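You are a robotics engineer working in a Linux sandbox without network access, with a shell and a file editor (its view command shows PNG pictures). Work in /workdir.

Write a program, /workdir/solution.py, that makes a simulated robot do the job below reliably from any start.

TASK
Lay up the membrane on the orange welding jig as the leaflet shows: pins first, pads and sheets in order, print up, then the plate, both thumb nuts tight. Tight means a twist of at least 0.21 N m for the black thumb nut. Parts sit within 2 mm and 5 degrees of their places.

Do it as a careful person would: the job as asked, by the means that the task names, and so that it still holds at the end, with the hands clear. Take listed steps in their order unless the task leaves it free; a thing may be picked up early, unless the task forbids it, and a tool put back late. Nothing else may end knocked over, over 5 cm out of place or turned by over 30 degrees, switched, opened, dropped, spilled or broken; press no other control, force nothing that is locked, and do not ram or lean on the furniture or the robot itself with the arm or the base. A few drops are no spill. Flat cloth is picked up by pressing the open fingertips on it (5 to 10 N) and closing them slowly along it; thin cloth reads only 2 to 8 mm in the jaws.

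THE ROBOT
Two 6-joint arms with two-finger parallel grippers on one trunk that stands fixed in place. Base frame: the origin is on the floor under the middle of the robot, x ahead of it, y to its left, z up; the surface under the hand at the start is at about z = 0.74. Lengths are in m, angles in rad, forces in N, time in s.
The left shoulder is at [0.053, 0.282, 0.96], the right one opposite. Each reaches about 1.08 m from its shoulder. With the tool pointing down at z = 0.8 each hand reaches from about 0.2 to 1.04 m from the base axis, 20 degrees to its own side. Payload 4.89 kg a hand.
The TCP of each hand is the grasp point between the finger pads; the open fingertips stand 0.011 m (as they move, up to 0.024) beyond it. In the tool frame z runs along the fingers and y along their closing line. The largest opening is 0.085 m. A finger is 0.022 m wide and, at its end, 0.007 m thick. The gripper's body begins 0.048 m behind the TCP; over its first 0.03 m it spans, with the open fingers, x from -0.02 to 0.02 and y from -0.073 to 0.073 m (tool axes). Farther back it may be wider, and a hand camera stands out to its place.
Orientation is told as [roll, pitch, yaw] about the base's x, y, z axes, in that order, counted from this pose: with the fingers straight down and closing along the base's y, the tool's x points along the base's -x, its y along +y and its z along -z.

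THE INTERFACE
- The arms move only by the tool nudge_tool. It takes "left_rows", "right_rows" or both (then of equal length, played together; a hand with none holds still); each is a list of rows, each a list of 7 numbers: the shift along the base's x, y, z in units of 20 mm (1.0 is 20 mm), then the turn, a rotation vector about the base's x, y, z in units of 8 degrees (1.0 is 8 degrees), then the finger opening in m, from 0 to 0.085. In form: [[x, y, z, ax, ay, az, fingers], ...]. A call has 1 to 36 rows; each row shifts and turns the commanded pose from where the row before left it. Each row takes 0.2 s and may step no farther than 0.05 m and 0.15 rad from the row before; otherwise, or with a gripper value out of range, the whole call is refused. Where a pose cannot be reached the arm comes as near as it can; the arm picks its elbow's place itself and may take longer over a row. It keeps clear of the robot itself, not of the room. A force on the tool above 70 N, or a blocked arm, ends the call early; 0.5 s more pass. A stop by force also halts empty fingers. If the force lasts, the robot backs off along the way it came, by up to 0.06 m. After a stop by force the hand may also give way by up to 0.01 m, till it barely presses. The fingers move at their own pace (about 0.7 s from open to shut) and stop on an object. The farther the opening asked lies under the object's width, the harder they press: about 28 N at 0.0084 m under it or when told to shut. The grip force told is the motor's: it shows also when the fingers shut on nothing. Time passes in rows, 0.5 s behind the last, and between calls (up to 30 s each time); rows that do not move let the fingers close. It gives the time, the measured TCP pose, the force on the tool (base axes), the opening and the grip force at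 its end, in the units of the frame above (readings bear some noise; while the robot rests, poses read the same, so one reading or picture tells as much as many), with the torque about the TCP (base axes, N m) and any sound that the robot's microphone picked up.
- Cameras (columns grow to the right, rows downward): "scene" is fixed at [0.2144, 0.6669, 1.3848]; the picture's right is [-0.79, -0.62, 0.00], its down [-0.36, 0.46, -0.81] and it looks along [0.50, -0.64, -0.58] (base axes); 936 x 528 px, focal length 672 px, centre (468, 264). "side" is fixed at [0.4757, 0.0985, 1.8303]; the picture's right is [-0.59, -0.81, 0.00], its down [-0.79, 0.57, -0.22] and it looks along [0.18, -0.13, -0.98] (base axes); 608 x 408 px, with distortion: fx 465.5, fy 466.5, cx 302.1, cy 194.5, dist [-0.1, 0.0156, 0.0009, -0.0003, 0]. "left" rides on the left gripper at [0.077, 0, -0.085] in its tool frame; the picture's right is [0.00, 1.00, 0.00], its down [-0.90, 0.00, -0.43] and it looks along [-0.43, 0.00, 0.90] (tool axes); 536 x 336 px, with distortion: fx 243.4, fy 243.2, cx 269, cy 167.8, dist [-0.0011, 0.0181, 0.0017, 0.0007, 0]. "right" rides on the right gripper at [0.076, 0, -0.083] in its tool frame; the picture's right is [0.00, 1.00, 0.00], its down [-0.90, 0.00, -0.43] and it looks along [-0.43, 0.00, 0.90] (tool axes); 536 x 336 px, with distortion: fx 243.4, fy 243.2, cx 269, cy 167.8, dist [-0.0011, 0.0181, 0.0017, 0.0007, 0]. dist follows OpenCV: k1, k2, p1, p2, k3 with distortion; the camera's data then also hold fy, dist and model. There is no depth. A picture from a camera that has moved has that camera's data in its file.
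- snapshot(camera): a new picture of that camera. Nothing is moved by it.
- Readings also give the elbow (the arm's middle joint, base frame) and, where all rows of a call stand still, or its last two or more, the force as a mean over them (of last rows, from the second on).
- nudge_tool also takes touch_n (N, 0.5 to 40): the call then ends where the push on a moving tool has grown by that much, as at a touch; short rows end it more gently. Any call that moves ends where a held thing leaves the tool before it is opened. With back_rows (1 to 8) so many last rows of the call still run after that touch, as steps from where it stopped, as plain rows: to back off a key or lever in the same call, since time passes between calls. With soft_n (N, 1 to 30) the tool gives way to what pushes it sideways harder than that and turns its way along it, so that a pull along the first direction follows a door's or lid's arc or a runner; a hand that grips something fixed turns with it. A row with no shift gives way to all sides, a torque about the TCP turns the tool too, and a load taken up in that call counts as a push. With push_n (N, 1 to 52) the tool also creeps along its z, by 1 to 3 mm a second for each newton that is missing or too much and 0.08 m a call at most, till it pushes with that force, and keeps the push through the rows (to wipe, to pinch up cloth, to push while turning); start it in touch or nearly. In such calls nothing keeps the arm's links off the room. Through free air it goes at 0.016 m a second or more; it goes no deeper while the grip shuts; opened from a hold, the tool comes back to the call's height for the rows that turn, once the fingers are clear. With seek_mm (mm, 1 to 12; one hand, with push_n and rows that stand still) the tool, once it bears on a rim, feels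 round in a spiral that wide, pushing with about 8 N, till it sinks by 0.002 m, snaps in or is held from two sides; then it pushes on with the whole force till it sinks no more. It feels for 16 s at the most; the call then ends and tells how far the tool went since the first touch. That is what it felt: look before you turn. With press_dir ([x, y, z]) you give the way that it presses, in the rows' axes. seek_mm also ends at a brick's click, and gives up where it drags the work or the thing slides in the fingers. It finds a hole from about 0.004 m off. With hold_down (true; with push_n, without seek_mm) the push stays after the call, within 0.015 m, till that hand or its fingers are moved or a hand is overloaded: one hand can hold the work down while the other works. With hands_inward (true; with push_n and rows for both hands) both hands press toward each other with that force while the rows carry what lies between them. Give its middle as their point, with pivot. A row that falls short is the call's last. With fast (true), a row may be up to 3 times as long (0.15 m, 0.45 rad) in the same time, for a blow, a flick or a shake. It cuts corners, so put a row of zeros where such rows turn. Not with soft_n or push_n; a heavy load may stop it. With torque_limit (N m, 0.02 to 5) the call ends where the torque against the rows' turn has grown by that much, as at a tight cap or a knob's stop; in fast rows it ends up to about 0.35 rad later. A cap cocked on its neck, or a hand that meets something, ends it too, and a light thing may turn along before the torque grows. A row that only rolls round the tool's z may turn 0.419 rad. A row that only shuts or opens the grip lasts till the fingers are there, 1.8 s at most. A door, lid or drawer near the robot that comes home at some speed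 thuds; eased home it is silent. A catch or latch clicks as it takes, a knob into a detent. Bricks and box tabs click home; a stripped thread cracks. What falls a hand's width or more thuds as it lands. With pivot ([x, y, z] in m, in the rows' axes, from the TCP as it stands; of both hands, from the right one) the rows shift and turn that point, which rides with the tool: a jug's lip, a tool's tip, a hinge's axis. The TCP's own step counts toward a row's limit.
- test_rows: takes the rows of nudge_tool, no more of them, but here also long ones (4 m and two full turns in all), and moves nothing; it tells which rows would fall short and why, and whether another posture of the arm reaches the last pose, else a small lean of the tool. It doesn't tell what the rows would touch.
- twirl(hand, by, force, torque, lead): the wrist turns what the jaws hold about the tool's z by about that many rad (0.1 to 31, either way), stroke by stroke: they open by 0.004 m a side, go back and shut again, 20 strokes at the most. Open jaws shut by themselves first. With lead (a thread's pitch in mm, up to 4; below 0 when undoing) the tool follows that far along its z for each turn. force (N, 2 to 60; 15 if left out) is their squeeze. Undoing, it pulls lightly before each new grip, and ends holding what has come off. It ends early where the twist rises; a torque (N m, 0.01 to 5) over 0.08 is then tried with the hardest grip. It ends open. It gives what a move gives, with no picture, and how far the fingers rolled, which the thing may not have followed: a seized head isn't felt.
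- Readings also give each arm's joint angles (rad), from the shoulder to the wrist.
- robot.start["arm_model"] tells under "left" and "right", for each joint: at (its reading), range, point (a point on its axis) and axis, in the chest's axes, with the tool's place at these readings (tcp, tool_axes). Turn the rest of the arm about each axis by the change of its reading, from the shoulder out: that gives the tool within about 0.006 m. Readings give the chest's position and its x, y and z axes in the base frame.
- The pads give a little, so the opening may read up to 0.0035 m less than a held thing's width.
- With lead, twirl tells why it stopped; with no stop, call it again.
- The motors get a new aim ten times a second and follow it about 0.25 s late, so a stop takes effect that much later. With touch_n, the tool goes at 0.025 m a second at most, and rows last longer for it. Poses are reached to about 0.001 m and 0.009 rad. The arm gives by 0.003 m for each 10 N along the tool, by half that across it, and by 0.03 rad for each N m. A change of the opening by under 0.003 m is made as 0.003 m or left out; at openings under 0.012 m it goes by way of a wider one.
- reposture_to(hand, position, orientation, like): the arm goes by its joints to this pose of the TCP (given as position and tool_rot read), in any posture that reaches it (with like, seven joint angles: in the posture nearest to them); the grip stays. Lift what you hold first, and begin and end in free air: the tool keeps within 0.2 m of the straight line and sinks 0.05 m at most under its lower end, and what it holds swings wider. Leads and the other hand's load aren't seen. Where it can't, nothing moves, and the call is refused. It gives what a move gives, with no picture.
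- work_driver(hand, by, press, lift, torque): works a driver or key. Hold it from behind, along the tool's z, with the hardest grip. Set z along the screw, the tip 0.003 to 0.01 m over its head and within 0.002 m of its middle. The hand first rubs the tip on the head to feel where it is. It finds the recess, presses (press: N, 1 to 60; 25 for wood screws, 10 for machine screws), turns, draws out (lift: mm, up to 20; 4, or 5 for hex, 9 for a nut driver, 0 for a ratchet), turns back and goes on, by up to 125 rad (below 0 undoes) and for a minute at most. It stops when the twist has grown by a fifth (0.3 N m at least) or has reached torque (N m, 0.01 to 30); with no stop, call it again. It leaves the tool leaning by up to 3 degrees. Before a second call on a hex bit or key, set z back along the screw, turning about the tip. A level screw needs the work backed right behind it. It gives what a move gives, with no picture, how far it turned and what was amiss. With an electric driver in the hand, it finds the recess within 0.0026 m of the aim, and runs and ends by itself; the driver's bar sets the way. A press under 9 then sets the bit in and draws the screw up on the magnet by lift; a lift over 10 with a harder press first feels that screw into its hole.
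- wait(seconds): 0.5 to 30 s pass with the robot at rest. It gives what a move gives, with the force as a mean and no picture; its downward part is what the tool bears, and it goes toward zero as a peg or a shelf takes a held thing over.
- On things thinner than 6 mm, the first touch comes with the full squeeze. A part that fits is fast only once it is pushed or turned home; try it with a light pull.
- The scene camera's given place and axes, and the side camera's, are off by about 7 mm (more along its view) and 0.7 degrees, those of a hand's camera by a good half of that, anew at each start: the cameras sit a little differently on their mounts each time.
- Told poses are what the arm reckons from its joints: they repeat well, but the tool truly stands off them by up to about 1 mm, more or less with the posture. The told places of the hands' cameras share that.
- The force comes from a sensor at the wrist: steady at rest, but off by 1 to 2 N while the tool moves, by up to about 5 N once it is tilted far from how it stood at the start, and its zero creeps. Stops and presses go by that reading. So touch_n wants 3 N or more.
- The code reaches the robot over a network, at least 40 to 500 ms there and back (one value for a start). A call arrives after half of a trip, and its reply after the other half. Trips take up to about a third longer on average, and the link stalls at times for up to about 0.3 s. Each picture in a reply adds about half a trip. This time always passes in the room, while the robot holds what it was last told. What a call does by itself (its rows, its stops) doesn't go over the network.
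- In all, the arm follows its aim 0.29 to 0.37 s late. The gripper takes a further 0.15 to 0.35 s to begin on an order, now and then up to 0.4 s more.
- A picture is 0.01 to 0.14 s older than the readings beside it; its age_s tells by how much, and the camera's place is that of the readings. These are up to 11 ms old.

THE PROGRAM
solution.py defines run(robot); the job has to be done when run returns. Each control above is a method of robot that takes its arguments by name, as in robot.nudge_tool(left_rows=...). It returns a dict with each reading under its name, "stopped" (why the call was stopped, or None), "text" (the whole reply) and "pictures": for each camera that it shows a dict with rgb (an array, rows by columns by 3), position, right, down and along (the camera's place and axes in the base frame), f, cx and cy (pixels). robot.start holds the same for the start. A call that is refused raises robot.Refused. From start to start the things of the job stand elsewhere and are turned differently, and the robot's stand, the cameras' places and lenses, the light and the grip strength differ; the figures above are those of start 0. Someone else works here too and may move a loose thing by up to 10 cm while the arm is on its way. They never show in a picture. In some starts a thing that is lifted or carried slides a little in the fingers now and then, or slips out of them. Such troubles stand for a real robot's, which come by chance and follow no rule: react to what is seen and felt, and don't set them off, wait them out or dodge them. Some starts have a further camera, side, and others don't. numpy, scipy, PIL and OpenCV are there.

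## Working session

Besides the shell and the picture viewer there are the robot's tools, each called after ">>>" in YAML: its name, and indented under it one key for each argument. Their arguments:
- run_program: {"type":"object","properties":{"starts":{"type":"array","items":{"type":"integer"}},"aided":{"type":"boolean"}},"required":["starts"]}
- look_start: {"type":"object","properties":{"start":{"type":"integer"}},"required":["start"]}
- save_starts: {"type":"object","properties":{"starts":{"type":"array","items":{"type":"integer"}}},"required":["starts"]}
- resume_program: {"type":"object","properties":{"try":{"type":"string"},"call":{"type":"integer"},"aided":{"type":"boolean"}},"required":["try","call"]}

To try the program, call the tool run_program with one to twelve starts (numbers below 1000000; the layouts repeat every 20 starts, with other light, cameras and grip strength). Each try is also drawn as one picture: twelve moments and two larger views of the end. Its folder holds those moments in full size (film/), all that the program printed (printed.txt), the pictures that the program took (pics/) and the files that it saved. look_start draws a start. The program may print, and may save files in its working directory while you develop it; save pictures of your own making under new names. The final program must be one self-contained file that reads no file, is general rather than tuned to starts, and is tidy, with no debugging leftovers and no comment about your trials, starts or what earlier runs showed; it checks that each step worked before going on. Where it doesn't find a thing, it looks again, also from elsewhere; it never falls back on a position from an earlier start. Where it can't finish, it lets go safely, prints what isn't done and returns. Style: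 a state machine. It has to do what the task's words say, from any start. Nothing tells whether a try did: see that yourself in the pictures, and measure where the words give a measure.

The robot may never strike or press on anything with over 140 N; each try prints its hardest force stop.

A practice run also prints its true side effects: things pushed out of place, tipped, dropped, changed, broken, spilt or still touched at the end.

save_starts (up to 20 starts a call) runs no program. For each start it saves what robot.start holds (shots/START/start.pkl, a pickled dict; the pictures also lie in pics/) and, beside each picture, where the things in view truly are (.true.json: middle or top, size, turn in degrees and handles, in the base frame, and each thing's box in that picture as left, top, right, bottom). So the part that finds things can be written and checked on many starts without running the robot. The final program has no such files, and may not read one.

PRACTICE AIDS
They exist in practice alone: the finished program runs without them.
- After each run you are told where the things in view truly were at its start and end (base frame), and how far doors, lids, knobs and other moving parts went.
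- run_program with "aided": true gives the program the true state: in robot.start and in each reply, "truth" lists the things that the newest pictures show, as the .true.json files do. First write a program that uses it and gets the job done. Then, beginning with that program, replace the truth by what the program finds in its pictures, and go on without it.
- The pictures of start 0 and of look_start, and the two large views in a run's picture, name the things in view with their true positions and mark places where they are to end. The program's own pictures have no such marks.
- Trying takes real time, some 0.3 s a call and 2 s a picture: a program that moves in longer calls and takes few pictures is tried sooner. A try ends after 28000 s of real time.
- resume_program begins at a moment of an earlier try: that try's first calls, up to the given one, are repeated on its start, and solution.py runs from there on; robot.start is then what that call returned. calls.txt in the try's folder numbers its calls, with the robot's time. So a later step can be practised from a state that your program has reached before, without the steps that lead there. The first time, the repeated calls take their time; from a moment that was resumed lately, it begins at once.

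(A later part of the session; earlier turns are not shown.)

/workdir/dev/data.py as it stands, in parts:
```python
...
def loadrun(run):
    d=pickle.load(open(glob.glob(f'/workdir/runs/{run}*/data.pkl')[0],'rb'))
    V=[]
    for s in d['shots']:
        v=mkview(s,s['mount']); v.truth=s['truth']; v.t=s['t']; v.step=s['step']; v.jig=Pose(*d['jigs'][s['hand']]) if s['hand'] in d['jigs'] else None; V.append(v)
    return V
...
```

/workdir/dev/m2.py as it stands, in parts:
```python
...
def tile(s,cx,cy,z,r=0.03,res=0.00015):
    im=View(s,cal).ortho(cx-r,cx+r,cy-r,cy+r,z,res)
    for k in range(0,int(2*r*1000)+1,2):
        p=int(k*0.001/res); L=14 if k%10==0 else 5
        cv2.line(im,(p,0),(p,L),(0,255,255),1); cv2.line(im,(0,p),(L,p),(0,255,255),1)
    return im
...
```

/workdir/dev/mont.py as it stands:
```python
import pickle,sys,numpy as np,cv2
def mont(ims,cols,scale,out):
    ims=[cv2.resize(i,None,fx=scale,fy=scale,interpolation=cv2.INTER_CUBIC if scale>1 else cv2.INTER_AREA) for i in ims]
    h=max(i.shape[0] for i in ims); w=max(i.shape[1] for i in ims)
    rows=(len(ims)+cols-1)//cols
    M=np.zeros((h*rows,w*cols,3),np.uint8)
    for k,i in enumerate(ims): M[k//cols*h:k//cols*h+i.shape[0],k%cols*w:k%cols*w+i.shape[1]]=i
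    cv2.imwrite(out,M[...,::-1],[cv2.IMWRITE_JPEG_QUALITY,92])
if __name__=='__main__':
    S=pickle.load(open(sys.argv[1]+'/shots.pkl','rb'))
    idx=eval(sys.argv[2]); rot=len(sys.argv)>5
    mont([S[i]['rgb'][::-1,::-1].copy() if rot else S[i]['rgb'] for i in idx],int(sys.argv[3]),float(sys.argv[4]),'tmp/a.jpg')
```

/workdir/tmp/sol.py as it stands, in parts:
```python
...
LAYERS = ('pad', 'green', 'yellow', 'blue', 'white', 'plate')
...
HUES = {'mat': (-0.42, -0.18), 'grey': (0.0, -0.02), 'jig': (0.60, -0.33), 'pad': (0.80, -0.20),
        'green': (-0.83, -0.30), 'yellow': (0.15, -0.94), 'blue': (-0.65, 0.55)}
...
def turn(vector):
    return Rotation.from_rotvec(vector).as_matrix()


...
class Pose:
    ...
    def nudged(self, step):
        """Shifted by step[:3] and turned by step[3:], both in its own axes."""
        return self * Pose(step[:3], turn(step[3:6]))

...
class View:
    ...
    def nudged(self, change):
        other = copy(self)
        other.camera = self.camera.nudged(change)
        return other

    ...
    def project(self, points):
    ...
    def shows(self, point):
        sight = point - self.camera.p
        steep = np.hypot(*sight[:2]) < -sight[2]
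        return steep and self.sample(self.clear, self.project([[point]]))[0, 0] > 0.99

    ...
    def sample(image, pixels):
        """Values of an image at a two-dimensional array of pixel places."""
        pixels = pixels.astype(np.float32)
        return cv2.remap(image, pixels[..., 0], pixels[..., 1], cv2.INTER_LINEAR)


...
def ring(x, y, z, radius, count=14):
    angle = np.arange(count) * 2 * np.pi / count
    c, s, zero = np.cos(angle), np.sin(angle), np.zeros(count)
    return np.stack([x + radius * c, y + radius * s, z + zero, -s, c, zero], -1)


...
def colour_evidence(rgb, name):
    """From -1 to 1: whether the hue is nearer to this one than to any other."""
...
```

```bash
cd /workdir; for s in 81 87 88 91 92 93 94 97; do echo "--- $s"; grep "DROP\|!!\|set down\|left the tool" runs/016_start$s/log.txt | cut -c1-150; done
```

```text
--- 81
DROP pin k 6 of 6 at [0.013 0.082 0.073] -> [0.018 0.09  0.033] yaw 51.0 tilt 90
DROP pin k 9 of 8 at [0.013 0.082 0.073] -> [0.034 0.113 0.017] yaw -5.0 tilt 90
DROP pin k 3 of 7 at [0.072 0.045 0.073] -> [0.106 0.052 0.016] yaw 95.0 tilt 90
DROP nut k 3 of 12 at [0.173 0.188 0.074] -> [0.122 0.102 0.01 ] yaw 107.0 tilt 9
DROP nut k 3 of 13 at [-0.128 -0.278  0.074] -> [-0.127 -0.279  0.082] yaw -118.0 tilt 0
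DROP green k 8 of 17 at [ 0.083 -0.14   0.092] -> [ 0.145 -0.297  0.028] yaw -91.0 tilt 0
DROP pad k 7 of 14 at [ 0.031 -0.136  0.093] -> [ 0.063 -0.299  0.029] yaw -91.0 tilt 0
--- 87
DROP pin k 7 of 6 at [0.013 0.083 0.073] -> [0.088 0.019 0.005] yaw -1.0 tilt 90
DROP pin k 9 of 7 at [0.013 0.083 0.072] -> [0.08  0.034 0.005] yaw -53.0 tilt 90
DROP pin k 6 of 10 at [0.04  0.021 0.072] -> [0.03  0.049 0.026] yaw 122.0 tilt 0
DROP nut k 13 of 21 at [-0.064  0.05   0.074] -> [-0.065  0.05   0.083] yaw -168.0 tilt 0
DROP nut k 8 of 11 at [0.026 0.068 0.075] -> [-0.065  0.05   0.083] yaw -168.0 tilt 0
DROP green k 7 of 17 at [ 0.102 -0.15   0.093] -> [ 0.144 -0.295  0.028] yaw -91.0 tilt 0
DROP yellow k 12 of 17 at [0.001 0.101 0.092] -> [-0.076  0.086  0.008] yaw -85.0 tilt 13
DROP pad k 4 of 14 at [0.063 0.198 0.093] -> [0.062 0.297 0.029] yaw -89.0 tilt 0
--- 88
DROP pin k 0 of 7 at [0.11  0.001 0.072] -> [ 0.123 -0.022  0.017] yaw -151.0 tilt 90
DROP pin k 7 of 8 at [0.012 0.082 0.072] -> [0.008 0.083 0.039] yaw -82.0 tilt 21
set down {'name': 'register pin', 'centre': [0.49, -0.126, 0.745], 'size': [0.01, 0.01, 0.029], 'yaw': 0.0, 'tilt': 90, 'foot_top_z': [0.738, 0.752]}
DROP pin k 10 of 8 at [-0.129  0.08   0.078] -> [-0.129  0.081  0.006] yaw 0.0 tilt 90
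DROP nut k 19 of 17 at [0.001 0.109 0.073] -> [0.    0.108 0.063] yaw -131.0 tilt 0
DROP nut k 8 of 6 at [0.001 0.108 0.074] -> [0.    0.108 0.08 ] yaw -121.0 tilt 0
DROP green k 8 of 17 at [ 0.082 -0.14   0.092] -> [ 0.073 -0.131  0.028] yaw -89.0 tilt 7
DROP yellow k 16 of 17 at [-0.001  0.     0.092] -> [ 0.031 -0.013  0.027] yaw -92.0 tilt 31
DROP pad k 5 of 14 at [0.062 0.172 0.092] -> [0.061 0.158 0.025] yaw -75.0 tilt 6
--- 91
DROP pin k 1 of 12 at [ 0.097 -0.119  0.073] -> [ 0.136 -0.152  0.005] yaw -137.0 tilt 90
DROP pin k 6 of 8 at [0.005 0.07  0.074] -> [0.001 0.072 0.042] yaw -43.0 tilt 0
DROP pin k 6 of 6 at [-0.012  0.081  0.073] -> [0.001 0.072 0.042] yaw -43.0 tilt 0
DROP nut k 0 of 7 at [0.125 0.097 0.075] -> [0.064 0.147 0.016] yaw 144.0 tilt 142
DROP nut k 12 of 18 at [0.071 0.008 0.075] -> [0.118 0.027 0.02 ] yaw -104.0 tilt 180
DROP green k 6 of 17 at [ 0.123 -0.161  0.092] -> [ 0.113 -0.155  0.026] yaw -89.0 tilt 10
DROP yellow k 9 of 17 at [0.062 0.129 0.092] -> [0.049 0.114 0.026] yaw -80.0 tilt 7
DROP pad k 7 of 14 at [0.032 0.137 0.092] -> [0.024 0.123 0.029] yaw -66.0 tilt 27
--- 92
DROP pin k 6 of 7 at [-0.013  0.082  0.073] -> [-0.101  0.079  0.005] yaw -78.0 tilt 90
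DROP pin k 11 of 12 at [0.013 0.081 0.072] -> [0.015 0.09  0.033] yaw -21.0 tilt 91
DROP pin k 5 of 15 at [ 0.14  -0.082  0.073] -> [ 0.134 -0.06   0.005] yaw 6.0 tilt 90
DROP nut k 12 of 12 at [ 0.001 -0.108  0.074] -> [ 0.    -0.109  0.062] yaw 77.0 tilt 0
DROP nut k 13 of 13 at [ 0.001 -0.108  0.075] -> [-0.001 -0.108  0.079] yaw -131.0 tilt 0
DROP green k 15 of 17 at [ 0.    -0.025  0.091] -> [-0.002 -0.007  0.076] yaw -90.0 tilt 9
DROP yellow k 10 of 17 at [0.041 0.12  0.092] -> [0.066 0.109 0.025] yaw -71.0 tilt 6
DROP pad k 7 of 14 at [ 0.031 -0.135  0.092] -> [ 0.073 -0.126  0.024] yaw -100.0 tilt 176
--- 93
DROP pin k 8 of 9 at [ 0.    -0.083  0.073] -> [-0.002 -0.074  0.033] yaw 23.0 tilt 91
DROP pin k 9 of 10 at [0.012 0.082 0.072] -> [ 0.109 -0.001  0.018] yaw -90.0 tilt 0
DROP pin k 4 of 7 at [0.044 0.055 0.073] -> [0.093 0.08  0.005] yaw 164.0 tilt 90
DROP nut k 2 of 11 at [-0.105 -0.263  0.074] -> [-0.1   -0.25   0.009] yaw 32.0 tilt 0
DROP nut k 1 of 12 at [-0.094  0.118  0.074] -> [-0.083  0.092  0.009] yaw -88.0 tilt 0
DROP green k 7 of 17 at [ 0.103 -0.151  0.092] -> [ 0.088 -0.146  0.028] yaw -89.0 tilt 8
DROP yellow k 16 of 17 at [-0.     0.001  0.092] -> [0.    0.    0.035] yaw -90.0 tilt 3
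DROP pad k 7 of 14 at [ 0.03  -0.136  0.092] -> [ 0.018 -0.125  0.041] yaw -94.0 tilt 50
--- 94
DROP pin k 13 of 11 at [-0.012  0.082  0.073] -> [-0.011  0.08   0.037] yaw 176.0 tilt 11
DROP pin k 2 of 7 at [0.069 0.027 0.072] -> [0.063 0.003 0.005] yaw -159.0 tilt 90
DROP pin k 10 of 8 at [0.012 0.082 0.073] -> [-0.011  0.08   0.037] yaw 176.0 tilt 11
DROP nut k 10 of 20 at [ 0.112 -0.08   0.075] -> [ 0.076 -0.017  0.012] yaw 109.0 tilt 45
DROP nut k 4 of 13 at [0.174 0.202 0.074] -> [0.152 0.188 0.038] yaw 61.0 tilt 0
DROP green k 13 of 17 at [-0.    -0.074  0.092] -> [ 0.049 -0.056  0.029] yaw -104.0 tilt 2
DROP yellow k 9 of 17 at [0.062 0.129 0.092] -> [0.046 0.123 0.03 ] yaw -90.0 tilt 18
DROP pad k 7 of 14 at [0.031 0.136 0.093] -> [0.026 0.124 0.035] yaw -83.0 tilt 11
--- 97
DROP pin k 2 of 6 at [0.071 0.058 0.073] -> [0.083 0.013 0.005] yaw -38.0 tilt 90
DROP pin k 1 of 7 at [0.094 0.014 0.072] -> [0.083 0.013 0.005] yaw -38.0 tilt 90
DROP pin k 2 of 8 at [ 0.082 -0.007  0.072] -> [0.083 0.013 0.005] yaw -38.0 tilt 90
DROP nut k 5 of 15 at [-0.08  -0.087  0.074] -> [-0.192 -0.077  0.009] yaw -177.0 tilt 180
DROP nut k 6 of 5 at [-0.     0.108  0.074] -> [-0.001  0.108  0.082] yaw -42.0 tilt 1
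DROP green k 13 of 17 at [-0.    -0.076  0.092] -> [ 0.144 -0.295  0.028] yaw -91.0 tilt 0
DROP yellow k 10 of 17 at [0.041 0.12  0.092] -> [0.144 0.293 0.028] yaw -89.0 tilt 0
DROP pad k 5 of 14 at [0.061 0.174 0.092] -> [0.062 0.297 0.029] yaw -89.0 tilt 0
```

```bash
cd /workdir; cat > tmp/drops.py <<'E'
from data import *
import re
def drops(starts=(81,87,88,91,92,93,94,97)):
    out=[]
    for s in starts:
        V=loadrun(f'016_start{s}'); L=[l for l in open(f'/workdir/runs/016_start{s}/log.txt') if l.startswith('DROP')]
        steps=sorted({v.step for v in V if v.step>=100})
        for st,l in zip(steps,L):
            W=[v for v in V if v.step==st]; m=re.match(r'DROP (\w+) k .* at \[(.*)\] -> \[(.*)\] yaw (\S+) tilt (\S+)',l)
            J=W[0].jig; at=J.p+np.array(m[2].split(),float); to=J.p+np.array(m[3].split(),float)
            out.append(dict(start=s,kind=m[1],at=at,to=to,yaw=float(m[4]),tilt=float(m[5]),search=[v for v in W if v.tag.startswith('search')],close=[v for v in W if v.tag.startswith('close')],jig=J,all=V))
    return out
def crop(v,p,r=40,k=2):
    u=np.round(v.project(p)).astype(int); im=np.clip(v.rgb,0,255).astype(np.uint8); im=cv2.copyMakeBorder(im,200,200,200,200,cv2.BORDER_CONSTANT)
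    u=np.clip(u,(-100,-100),(600,400))+200
    return cv2.resize(im[u[1]-r:u[1]+r,u[0]-r:u[0]+r],None,fx=k,fy=k,interpolation=cv2.INTER_CUBIC)
E
cat > tmp/v15.py <<'E'
from drops import *
D=[d for d in drops() if d['kind']=='pin']
rows=[]
for d in D:
    vs=sorted(d['search'],key=lambda v:-v.shows(d['to'])*1+np.linalg.norm(v.camera.p-d['to']))[:2]+d['close'][:1]+d['close'][-1:]
    ims=[crop(v,d['to'],40,2) for v in vs]; ims+=[ims[0]*0]*(4-len(ims)); r=np.hstack(ims); cv2.putText(r,f"{d['start']} {d['tilt']:.0f}",(3,14),0,.5,(255,255,0)); rows.append(r)
rows+=[rows[0]*0]*(24-len(rows))
cv2.imwrite('/workdir/tmp/a.jpg',np.hstack([np.vstack(rows[:8]),np.vstack(rows[8:16]),np.vstack(rows[16:24])])[...,::-1])
E
tmp/py tmp/v15.py
```

```text
Traceback (most recent call last):
  File "/workdir/tmp/v15.py", line 5, in <module>
    vs=sorted(d['search'],key=lambda v:-v.shows(d['to'])*1+np.linalg.norm(v.camera.p-d['to']))[:2]+d['close'][:1]+d['close'][-1:]
       ~~~~~~^^^^^^^^^^^^^^^^^^^^^^^^^^^^^^^^^^^^^^^^^^^^^^^^^^^^^^^^^^^^^^^^^^^^^^^^^^^^^^^^^
  File "/workdir/tmp/v15.py", line 5, in <lambda>
    vs=sorted(d['search'],key=lambda v:-v.shows(d['to'])*1+np.linalg.norm(v.camera.p-d['to']))[:2]+d['close'][:1]+d['close'][-1:]
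                                       ^^^^^^^^^^^^^^^^^
TypeError: The numpy boolean negative, the `-` operator, is not supported, use the `~` operator or the logical_not function instead.
```

View /workdir/tmp/a.jpg

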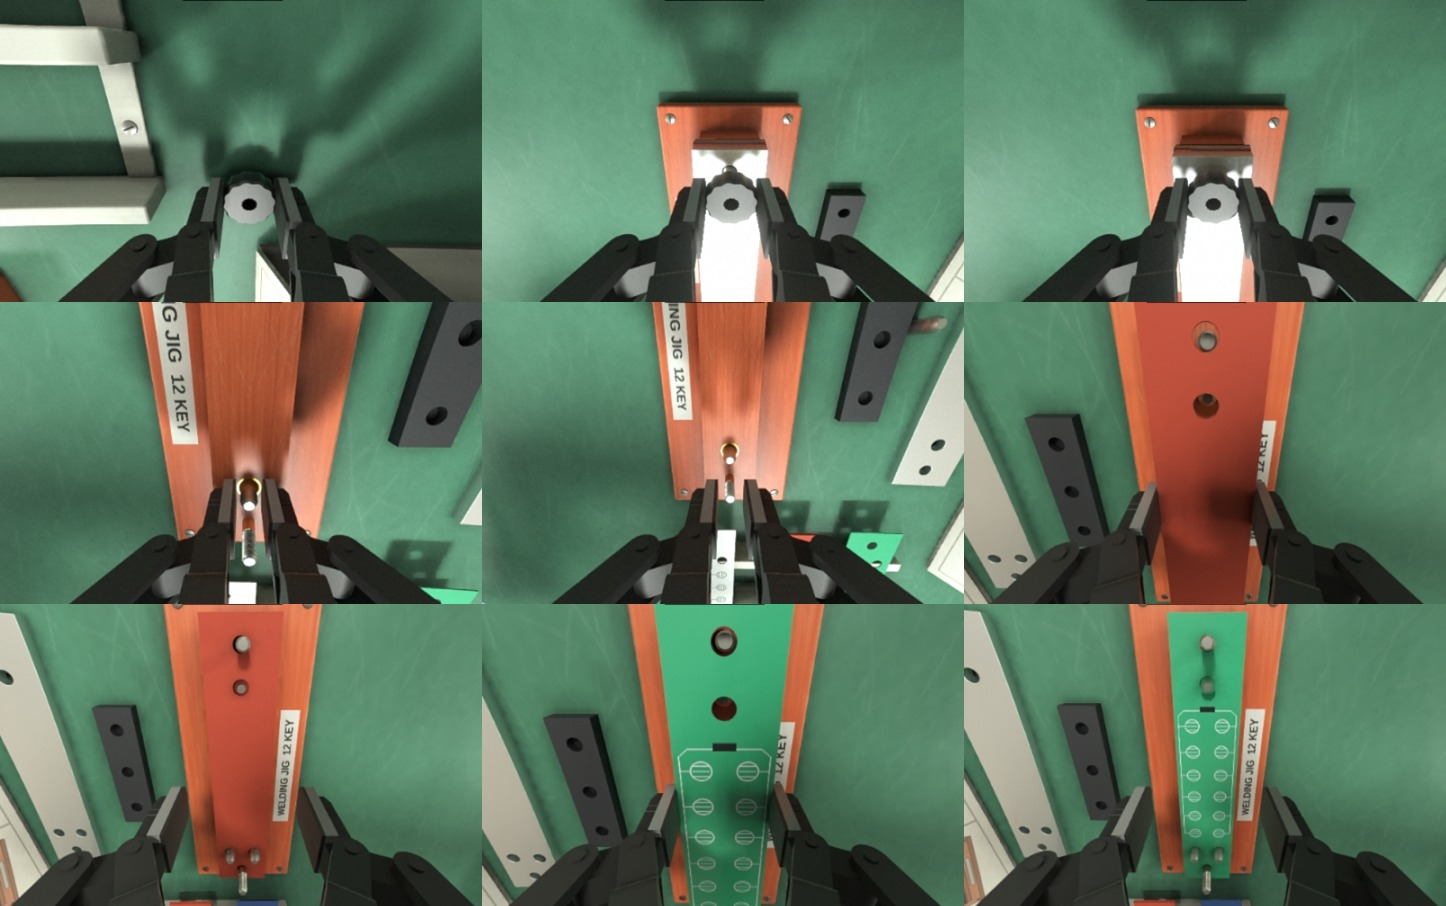

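```bash
cd /workdir; sed -i "s/-v.shows(d\['to'\])\*1+/-1.0*v.shows(d['to'])+/" tmp/v15.py; tmp/py tmp/v15.py
```

```text
(no output)
```

View /workdir/tmp/a.jpg

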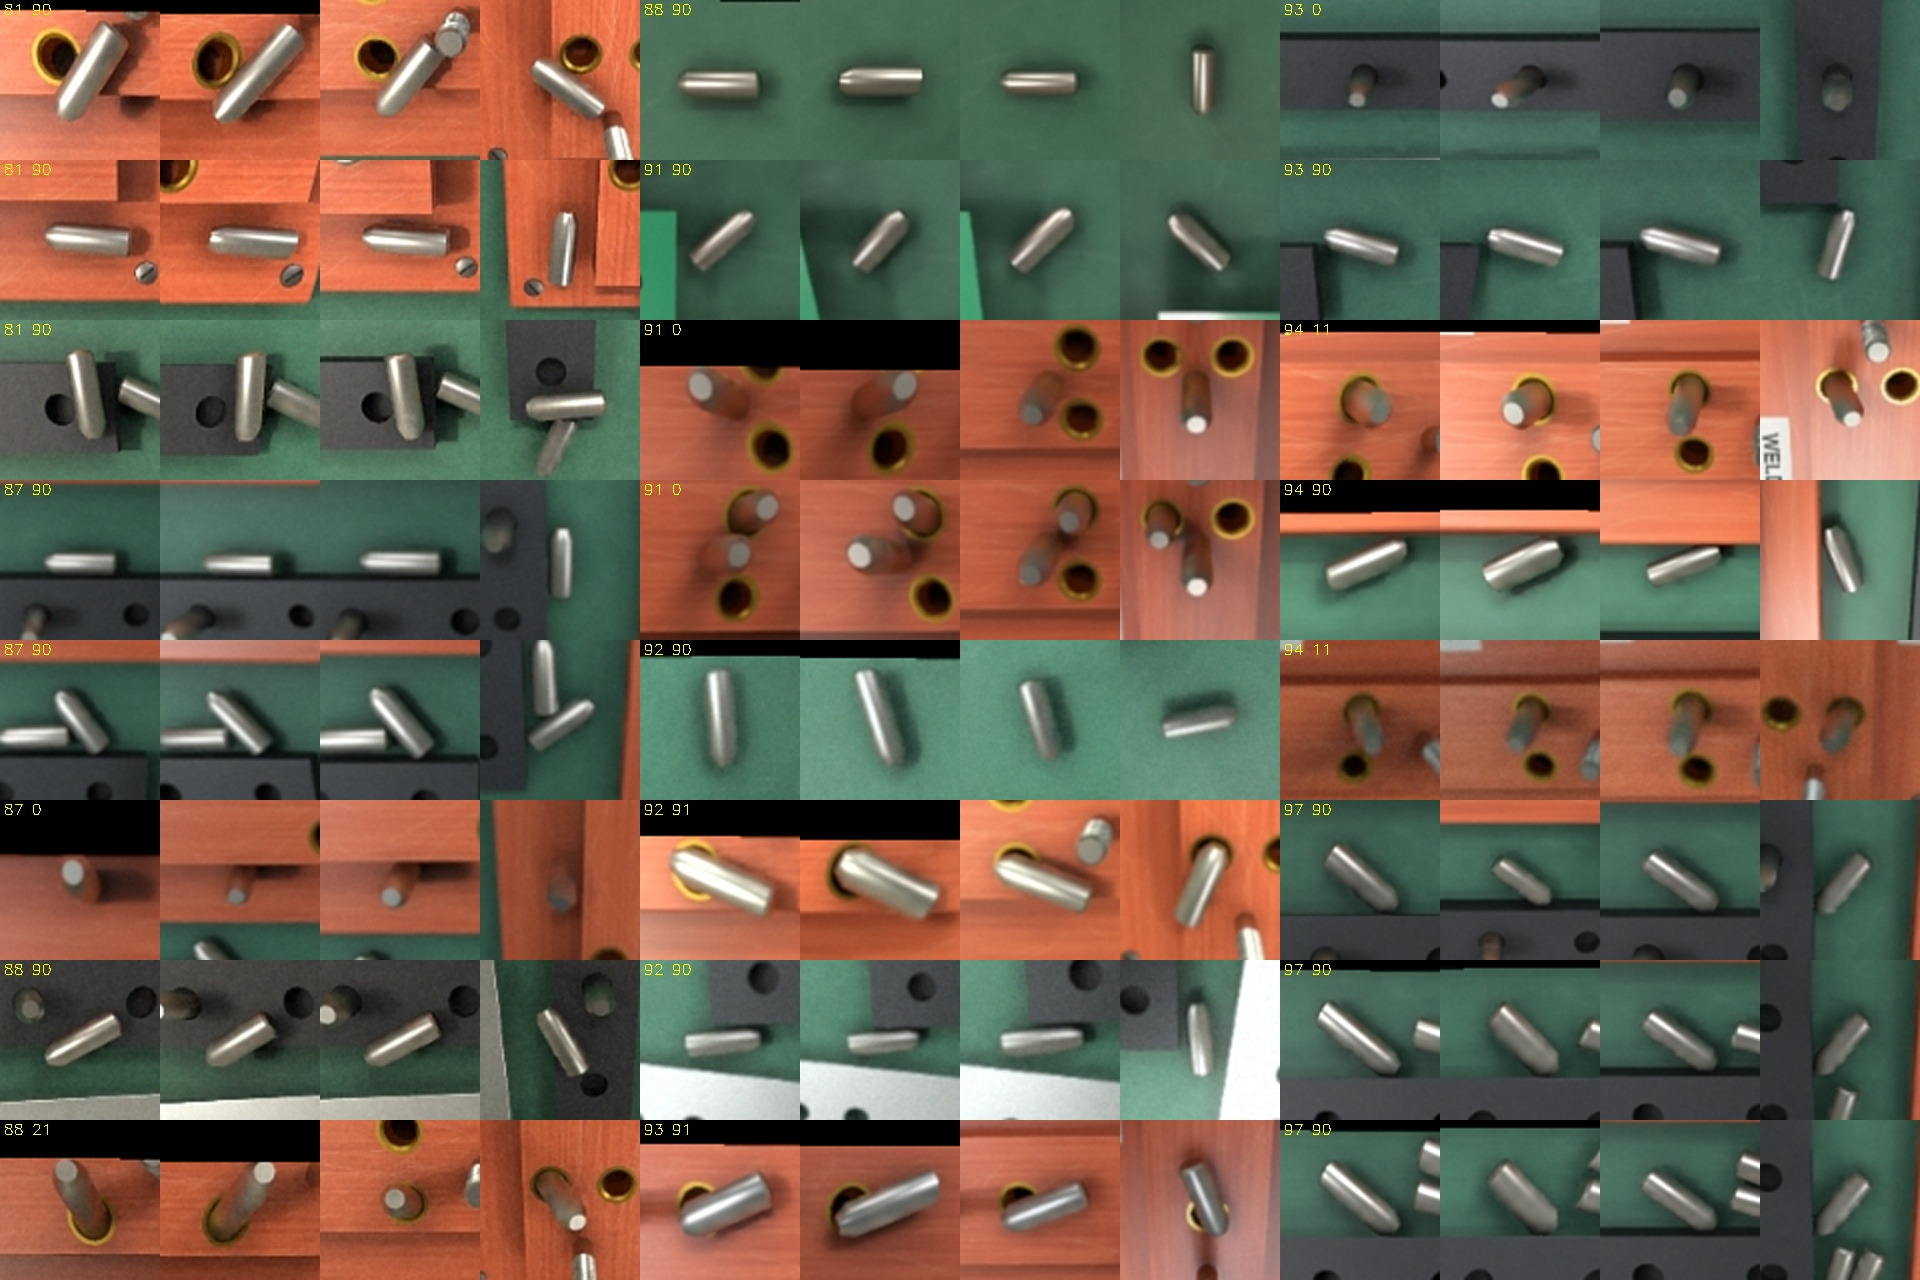

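```bash
cd /workdir; cat > tmp/v15.py <<'E'
from drops import *
A=drops()
D=[d for d in A if d['kind']=='nut' and d['start'] not in (87,)]
rows=[]
for d in D:
    vs=sorted(d['search'],key=lambda v:-1.0*v.shows(d['to'])+np.linalg.norm(v.camera.p-d['to']))[:2]+d['close'][:1]+d['close'][-1:]
    ims=[crop(v,d['to'],50,1.6) for v in vs]; ims+=[ims[0]*0]*(4-len(ims)); r=np.hstack(ims); cv2.putText(r,f"{d['start']} {d['tilt']:.0f}",(3,14),0,.5,(255,255,0)); rows.append(r)
rows+=[rows[0]*0]*(15-len(rows))
cv2.imwrite('/workdir/tmp/a.jpg',np.hstack([np.vstack(rows[:5]),np.vstack(rows[5:10]),np.vstack(rows[10:15])])[...,::-1])
D=[d for d in A if d['kind'] in LAYERS]
ims=[]
for d in D[:24]:
    im=big(d['search'][1],0.72); cv2.putText(im,f"{d['start']} {d['kind']}",(3,14),0,.5,(255,255,255)); ims.append(im)
ims+=[ims[0]*0]*(25-len(ims))
cv2.imwrite('/workdir/tmp/b.jpg',np.vstack([np.hstack(ims[i:i+5]) for i in range(0,25,5)])[...,::-1])
E
tmp/py tmp/v15.py
```

```text
(no output)
```

View /workdir/tmp/a.jpg

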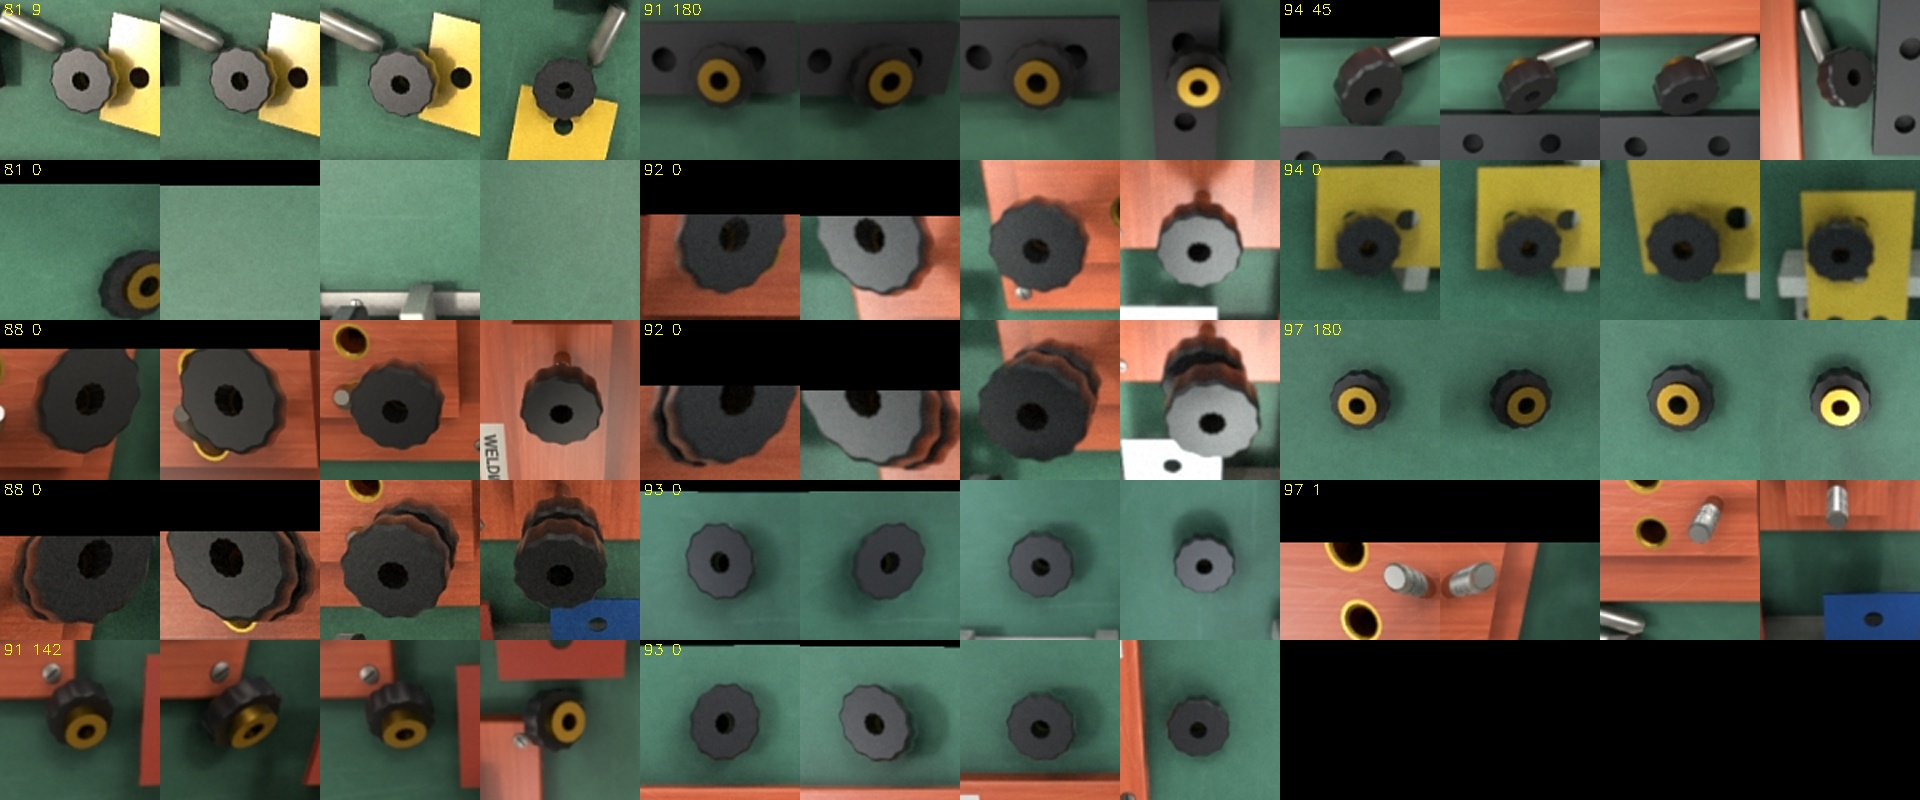

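View /workdir/tmp/b.jpg

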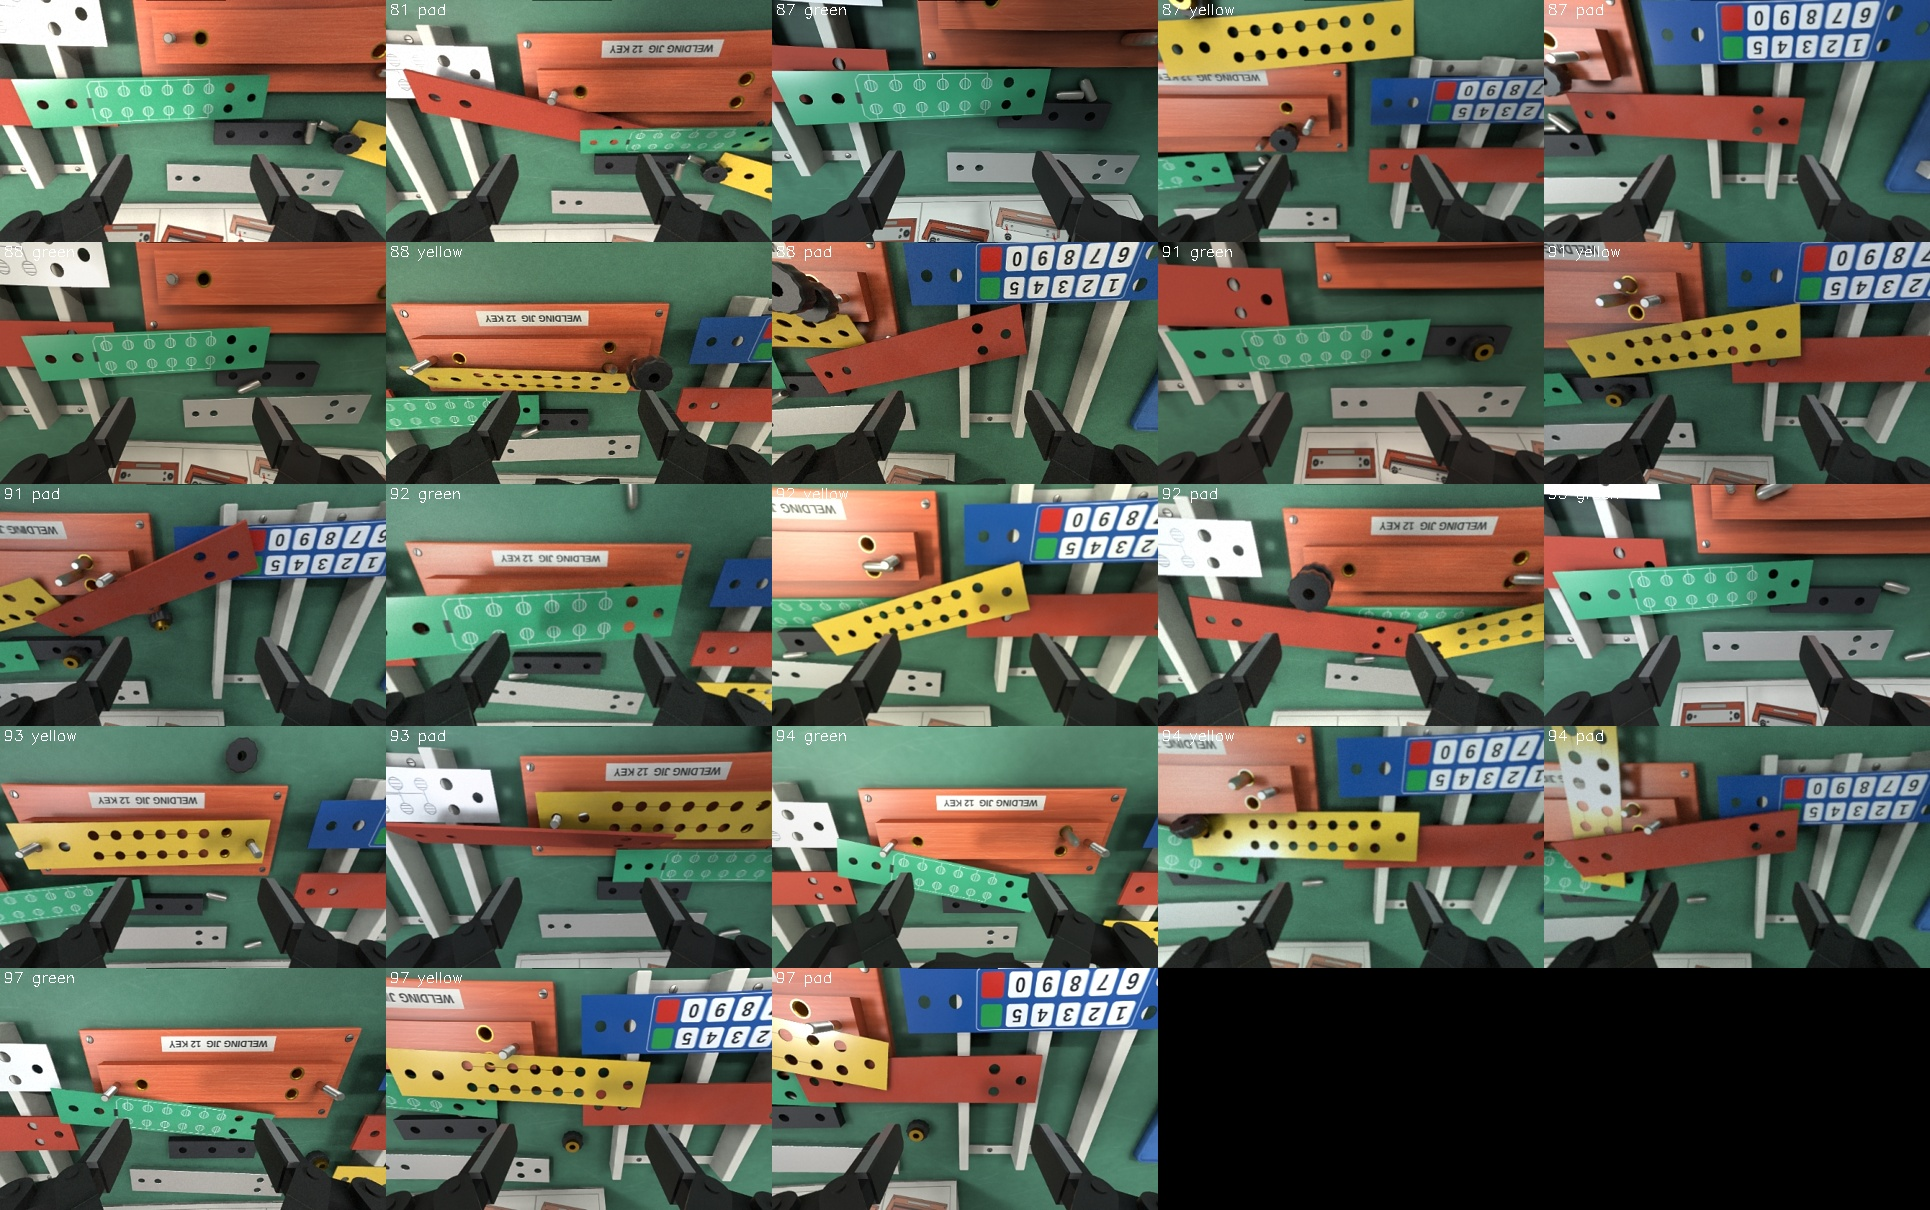

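```bash
cd /workdir; cat > tmp/gen.py <<'E'
from drops import *
COMPASS=np.array([np.cos(np.arange(16)*np.pi/8+0.1),np.sin(np.arange(16)*np.pi/8+0.1)])
def contrast(view, evidence, solids, band):
    pixels = view.project(solids)
    hull = np.take_along_axis(pixels, np.argmax(pixels @ COMPASS, 1)[..., None], 1)
    edge = np.roll(hull, -1, 1) - hull
    length = np.linalg.norm(edge, axis=-1)
    out = edge[..., ::-1] * (1, -1) / (length[..., None] + 1e-6) * band * view.focal[0] / np.linalg.norm(solids[0,0] - view.camera.p)
    shares = (np.arange(9) + 0.5) / 9
    depth = np.tile([0.25, 0.6, 1.0], 3)
    total = 0
    for sign in (1, -1):
        places = hull[:, :, None] + edge[:, :, None] * shares[:, None] - sign * out[:, :, None] * depth[:, None]
        total += sign * view.sample(evidence, places.reshape(len(solids), -1, 2)).reshape(*length.shape, -1).mean(-1)
    return np.sum(total * length, 1) / (2 * length.sum(1))

def fit_solid(terms, poses, spread, rounds=9, count=200):
    """terms: (view, evidence, points, band, weight)"""
    rng=np.random.default_rng(0)
    def score(p,R):
        return sum(w*contrast(v,e,np.einsum('hij,nj->hni',R,pts)+p[:,None],band) for v,e,pts,band,w in terms)
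    best=[]
    for pose in poses:
        mean,cov=np.zeros(6),np.diag(np.square(spread))
        for _ in range(rounds):
            steps=rng.multivariate_normal(mean,cov,count); steps[0]=mean
            s=score(pose(steps[:,:3]),pose.R@turn(steps[:,3:]))
            top=steps[np.argsort(-s)[:count//8]]
            cov=0.7*np.cov(top.T)+0.3*cov; mean=top.mean(0)
        f=pose.nudged(mean); best.append((score(f.p[None],f.R[None])[0],f))
    return sorted(best,key=lambda b:-b[0])

def hue(rgb):
    log=np.log(rgb+4); return log[...,::2]-log[...,1:2]
def stands_out(view,size):
    around=cv2.medianBlur(view.rgb.astype(np.uint8),size).astype(np.float32)
    return np.clip(np.linalg.norm(np.log((view.rgb+4)/(around+4)),axis=-1)/0.12-2,-1,1)
def pin_ev(view):
    return np.minimum(colour_evidence(view.rgb,'grey'),stands_out(view,51)).astype(np.float32)*view.clear
def brass_ev(view):
    return (np.clip(1.6-np.linalg.norm(hue(view.rgb)-(0.28,-1.0),axis=-1)/0.2,-1,1)*view.clear).astype(np.float32)
def nut_ev(view):
    return (np.maximum(np.minimum(colour_evidence(view.rgb,'grey'),np.clip((170-view.rgb[...,0])/30,-1,1)),brass_ev(view))*view.clear).astype(np.float32)
def bore_ev(view):
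    b=np.log(view.rgb.mean(-1)+6); return (np.clip(cv2.morphologyEx(b,cv2.MORPH_BLACKHAT,np.ones((25,25),np.uint8))*3-1,-1,1)*view.clear).astype(np.float32)
def discs(*rz): return np.vstack([ring(0,0,z,r,16)[:,:3] for r,z in rz])
E
cat > tmp/v16.py <<'E'
from gen import *
A=drops()
rows=[]
def g(e): return np.repeat(((e+1)*127)[...,None],3,-1).astype(np.uint8)
for kind,idx,fs in (('pin',(2,4,9,12,21),(pin_ev,)),('nut',(0,6,7,12,13),(nut_ev,))):
    D=[d for d in A if d['kind']==kind]
    rows.append(np.hstack([cv2.resize(g(fs[0](D[i]['close'][0])),None,fx=.7,fy=.7) for i in idx]))
D=[d for d in A if d['kind']=='nut']
rows.append(np.hstack([cv2.resize(np.dstack([g(brass_ev(D[i]['close'][0]))[...,0],g(bore_ev(D[i]['close'][0]))[...,0],g(bore_ev(D[i]['close'][0]))[...,0]]),None,fx=.7,fy=.7) for i in (0,6,7,12,13)]))
D=[d for d in A if d['kind']=='pad']
def pad_ev(v):
    h=hue(v.rgb); d={k:np.linalg.norm(h-HUES[k],axis=-1) for k in HUES}; own=d.pop('pad'); return np.clip((np.min(list(d.values()),0)-own)/0.1,-1,1)*v.clear
rows.append(np.hstack([cv2.resize(g(pad_ev(D[i]['search'][1])),None,fx=.7,fy=.7) for i in (0,1,2,3,4)]))
rows.append(np.hstack([cv2.resize(g(pad_ev(D[i]['search'][4])),None,fx=.7,fy=.7) for i in (5,6,7,3,4)]))
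cv2.imwrite('/workdir/tmp/a.jpg',np.vstack(rows)[...,::-1])
E
tmp/py tmp/v16.py
```

```text
(no output)
```

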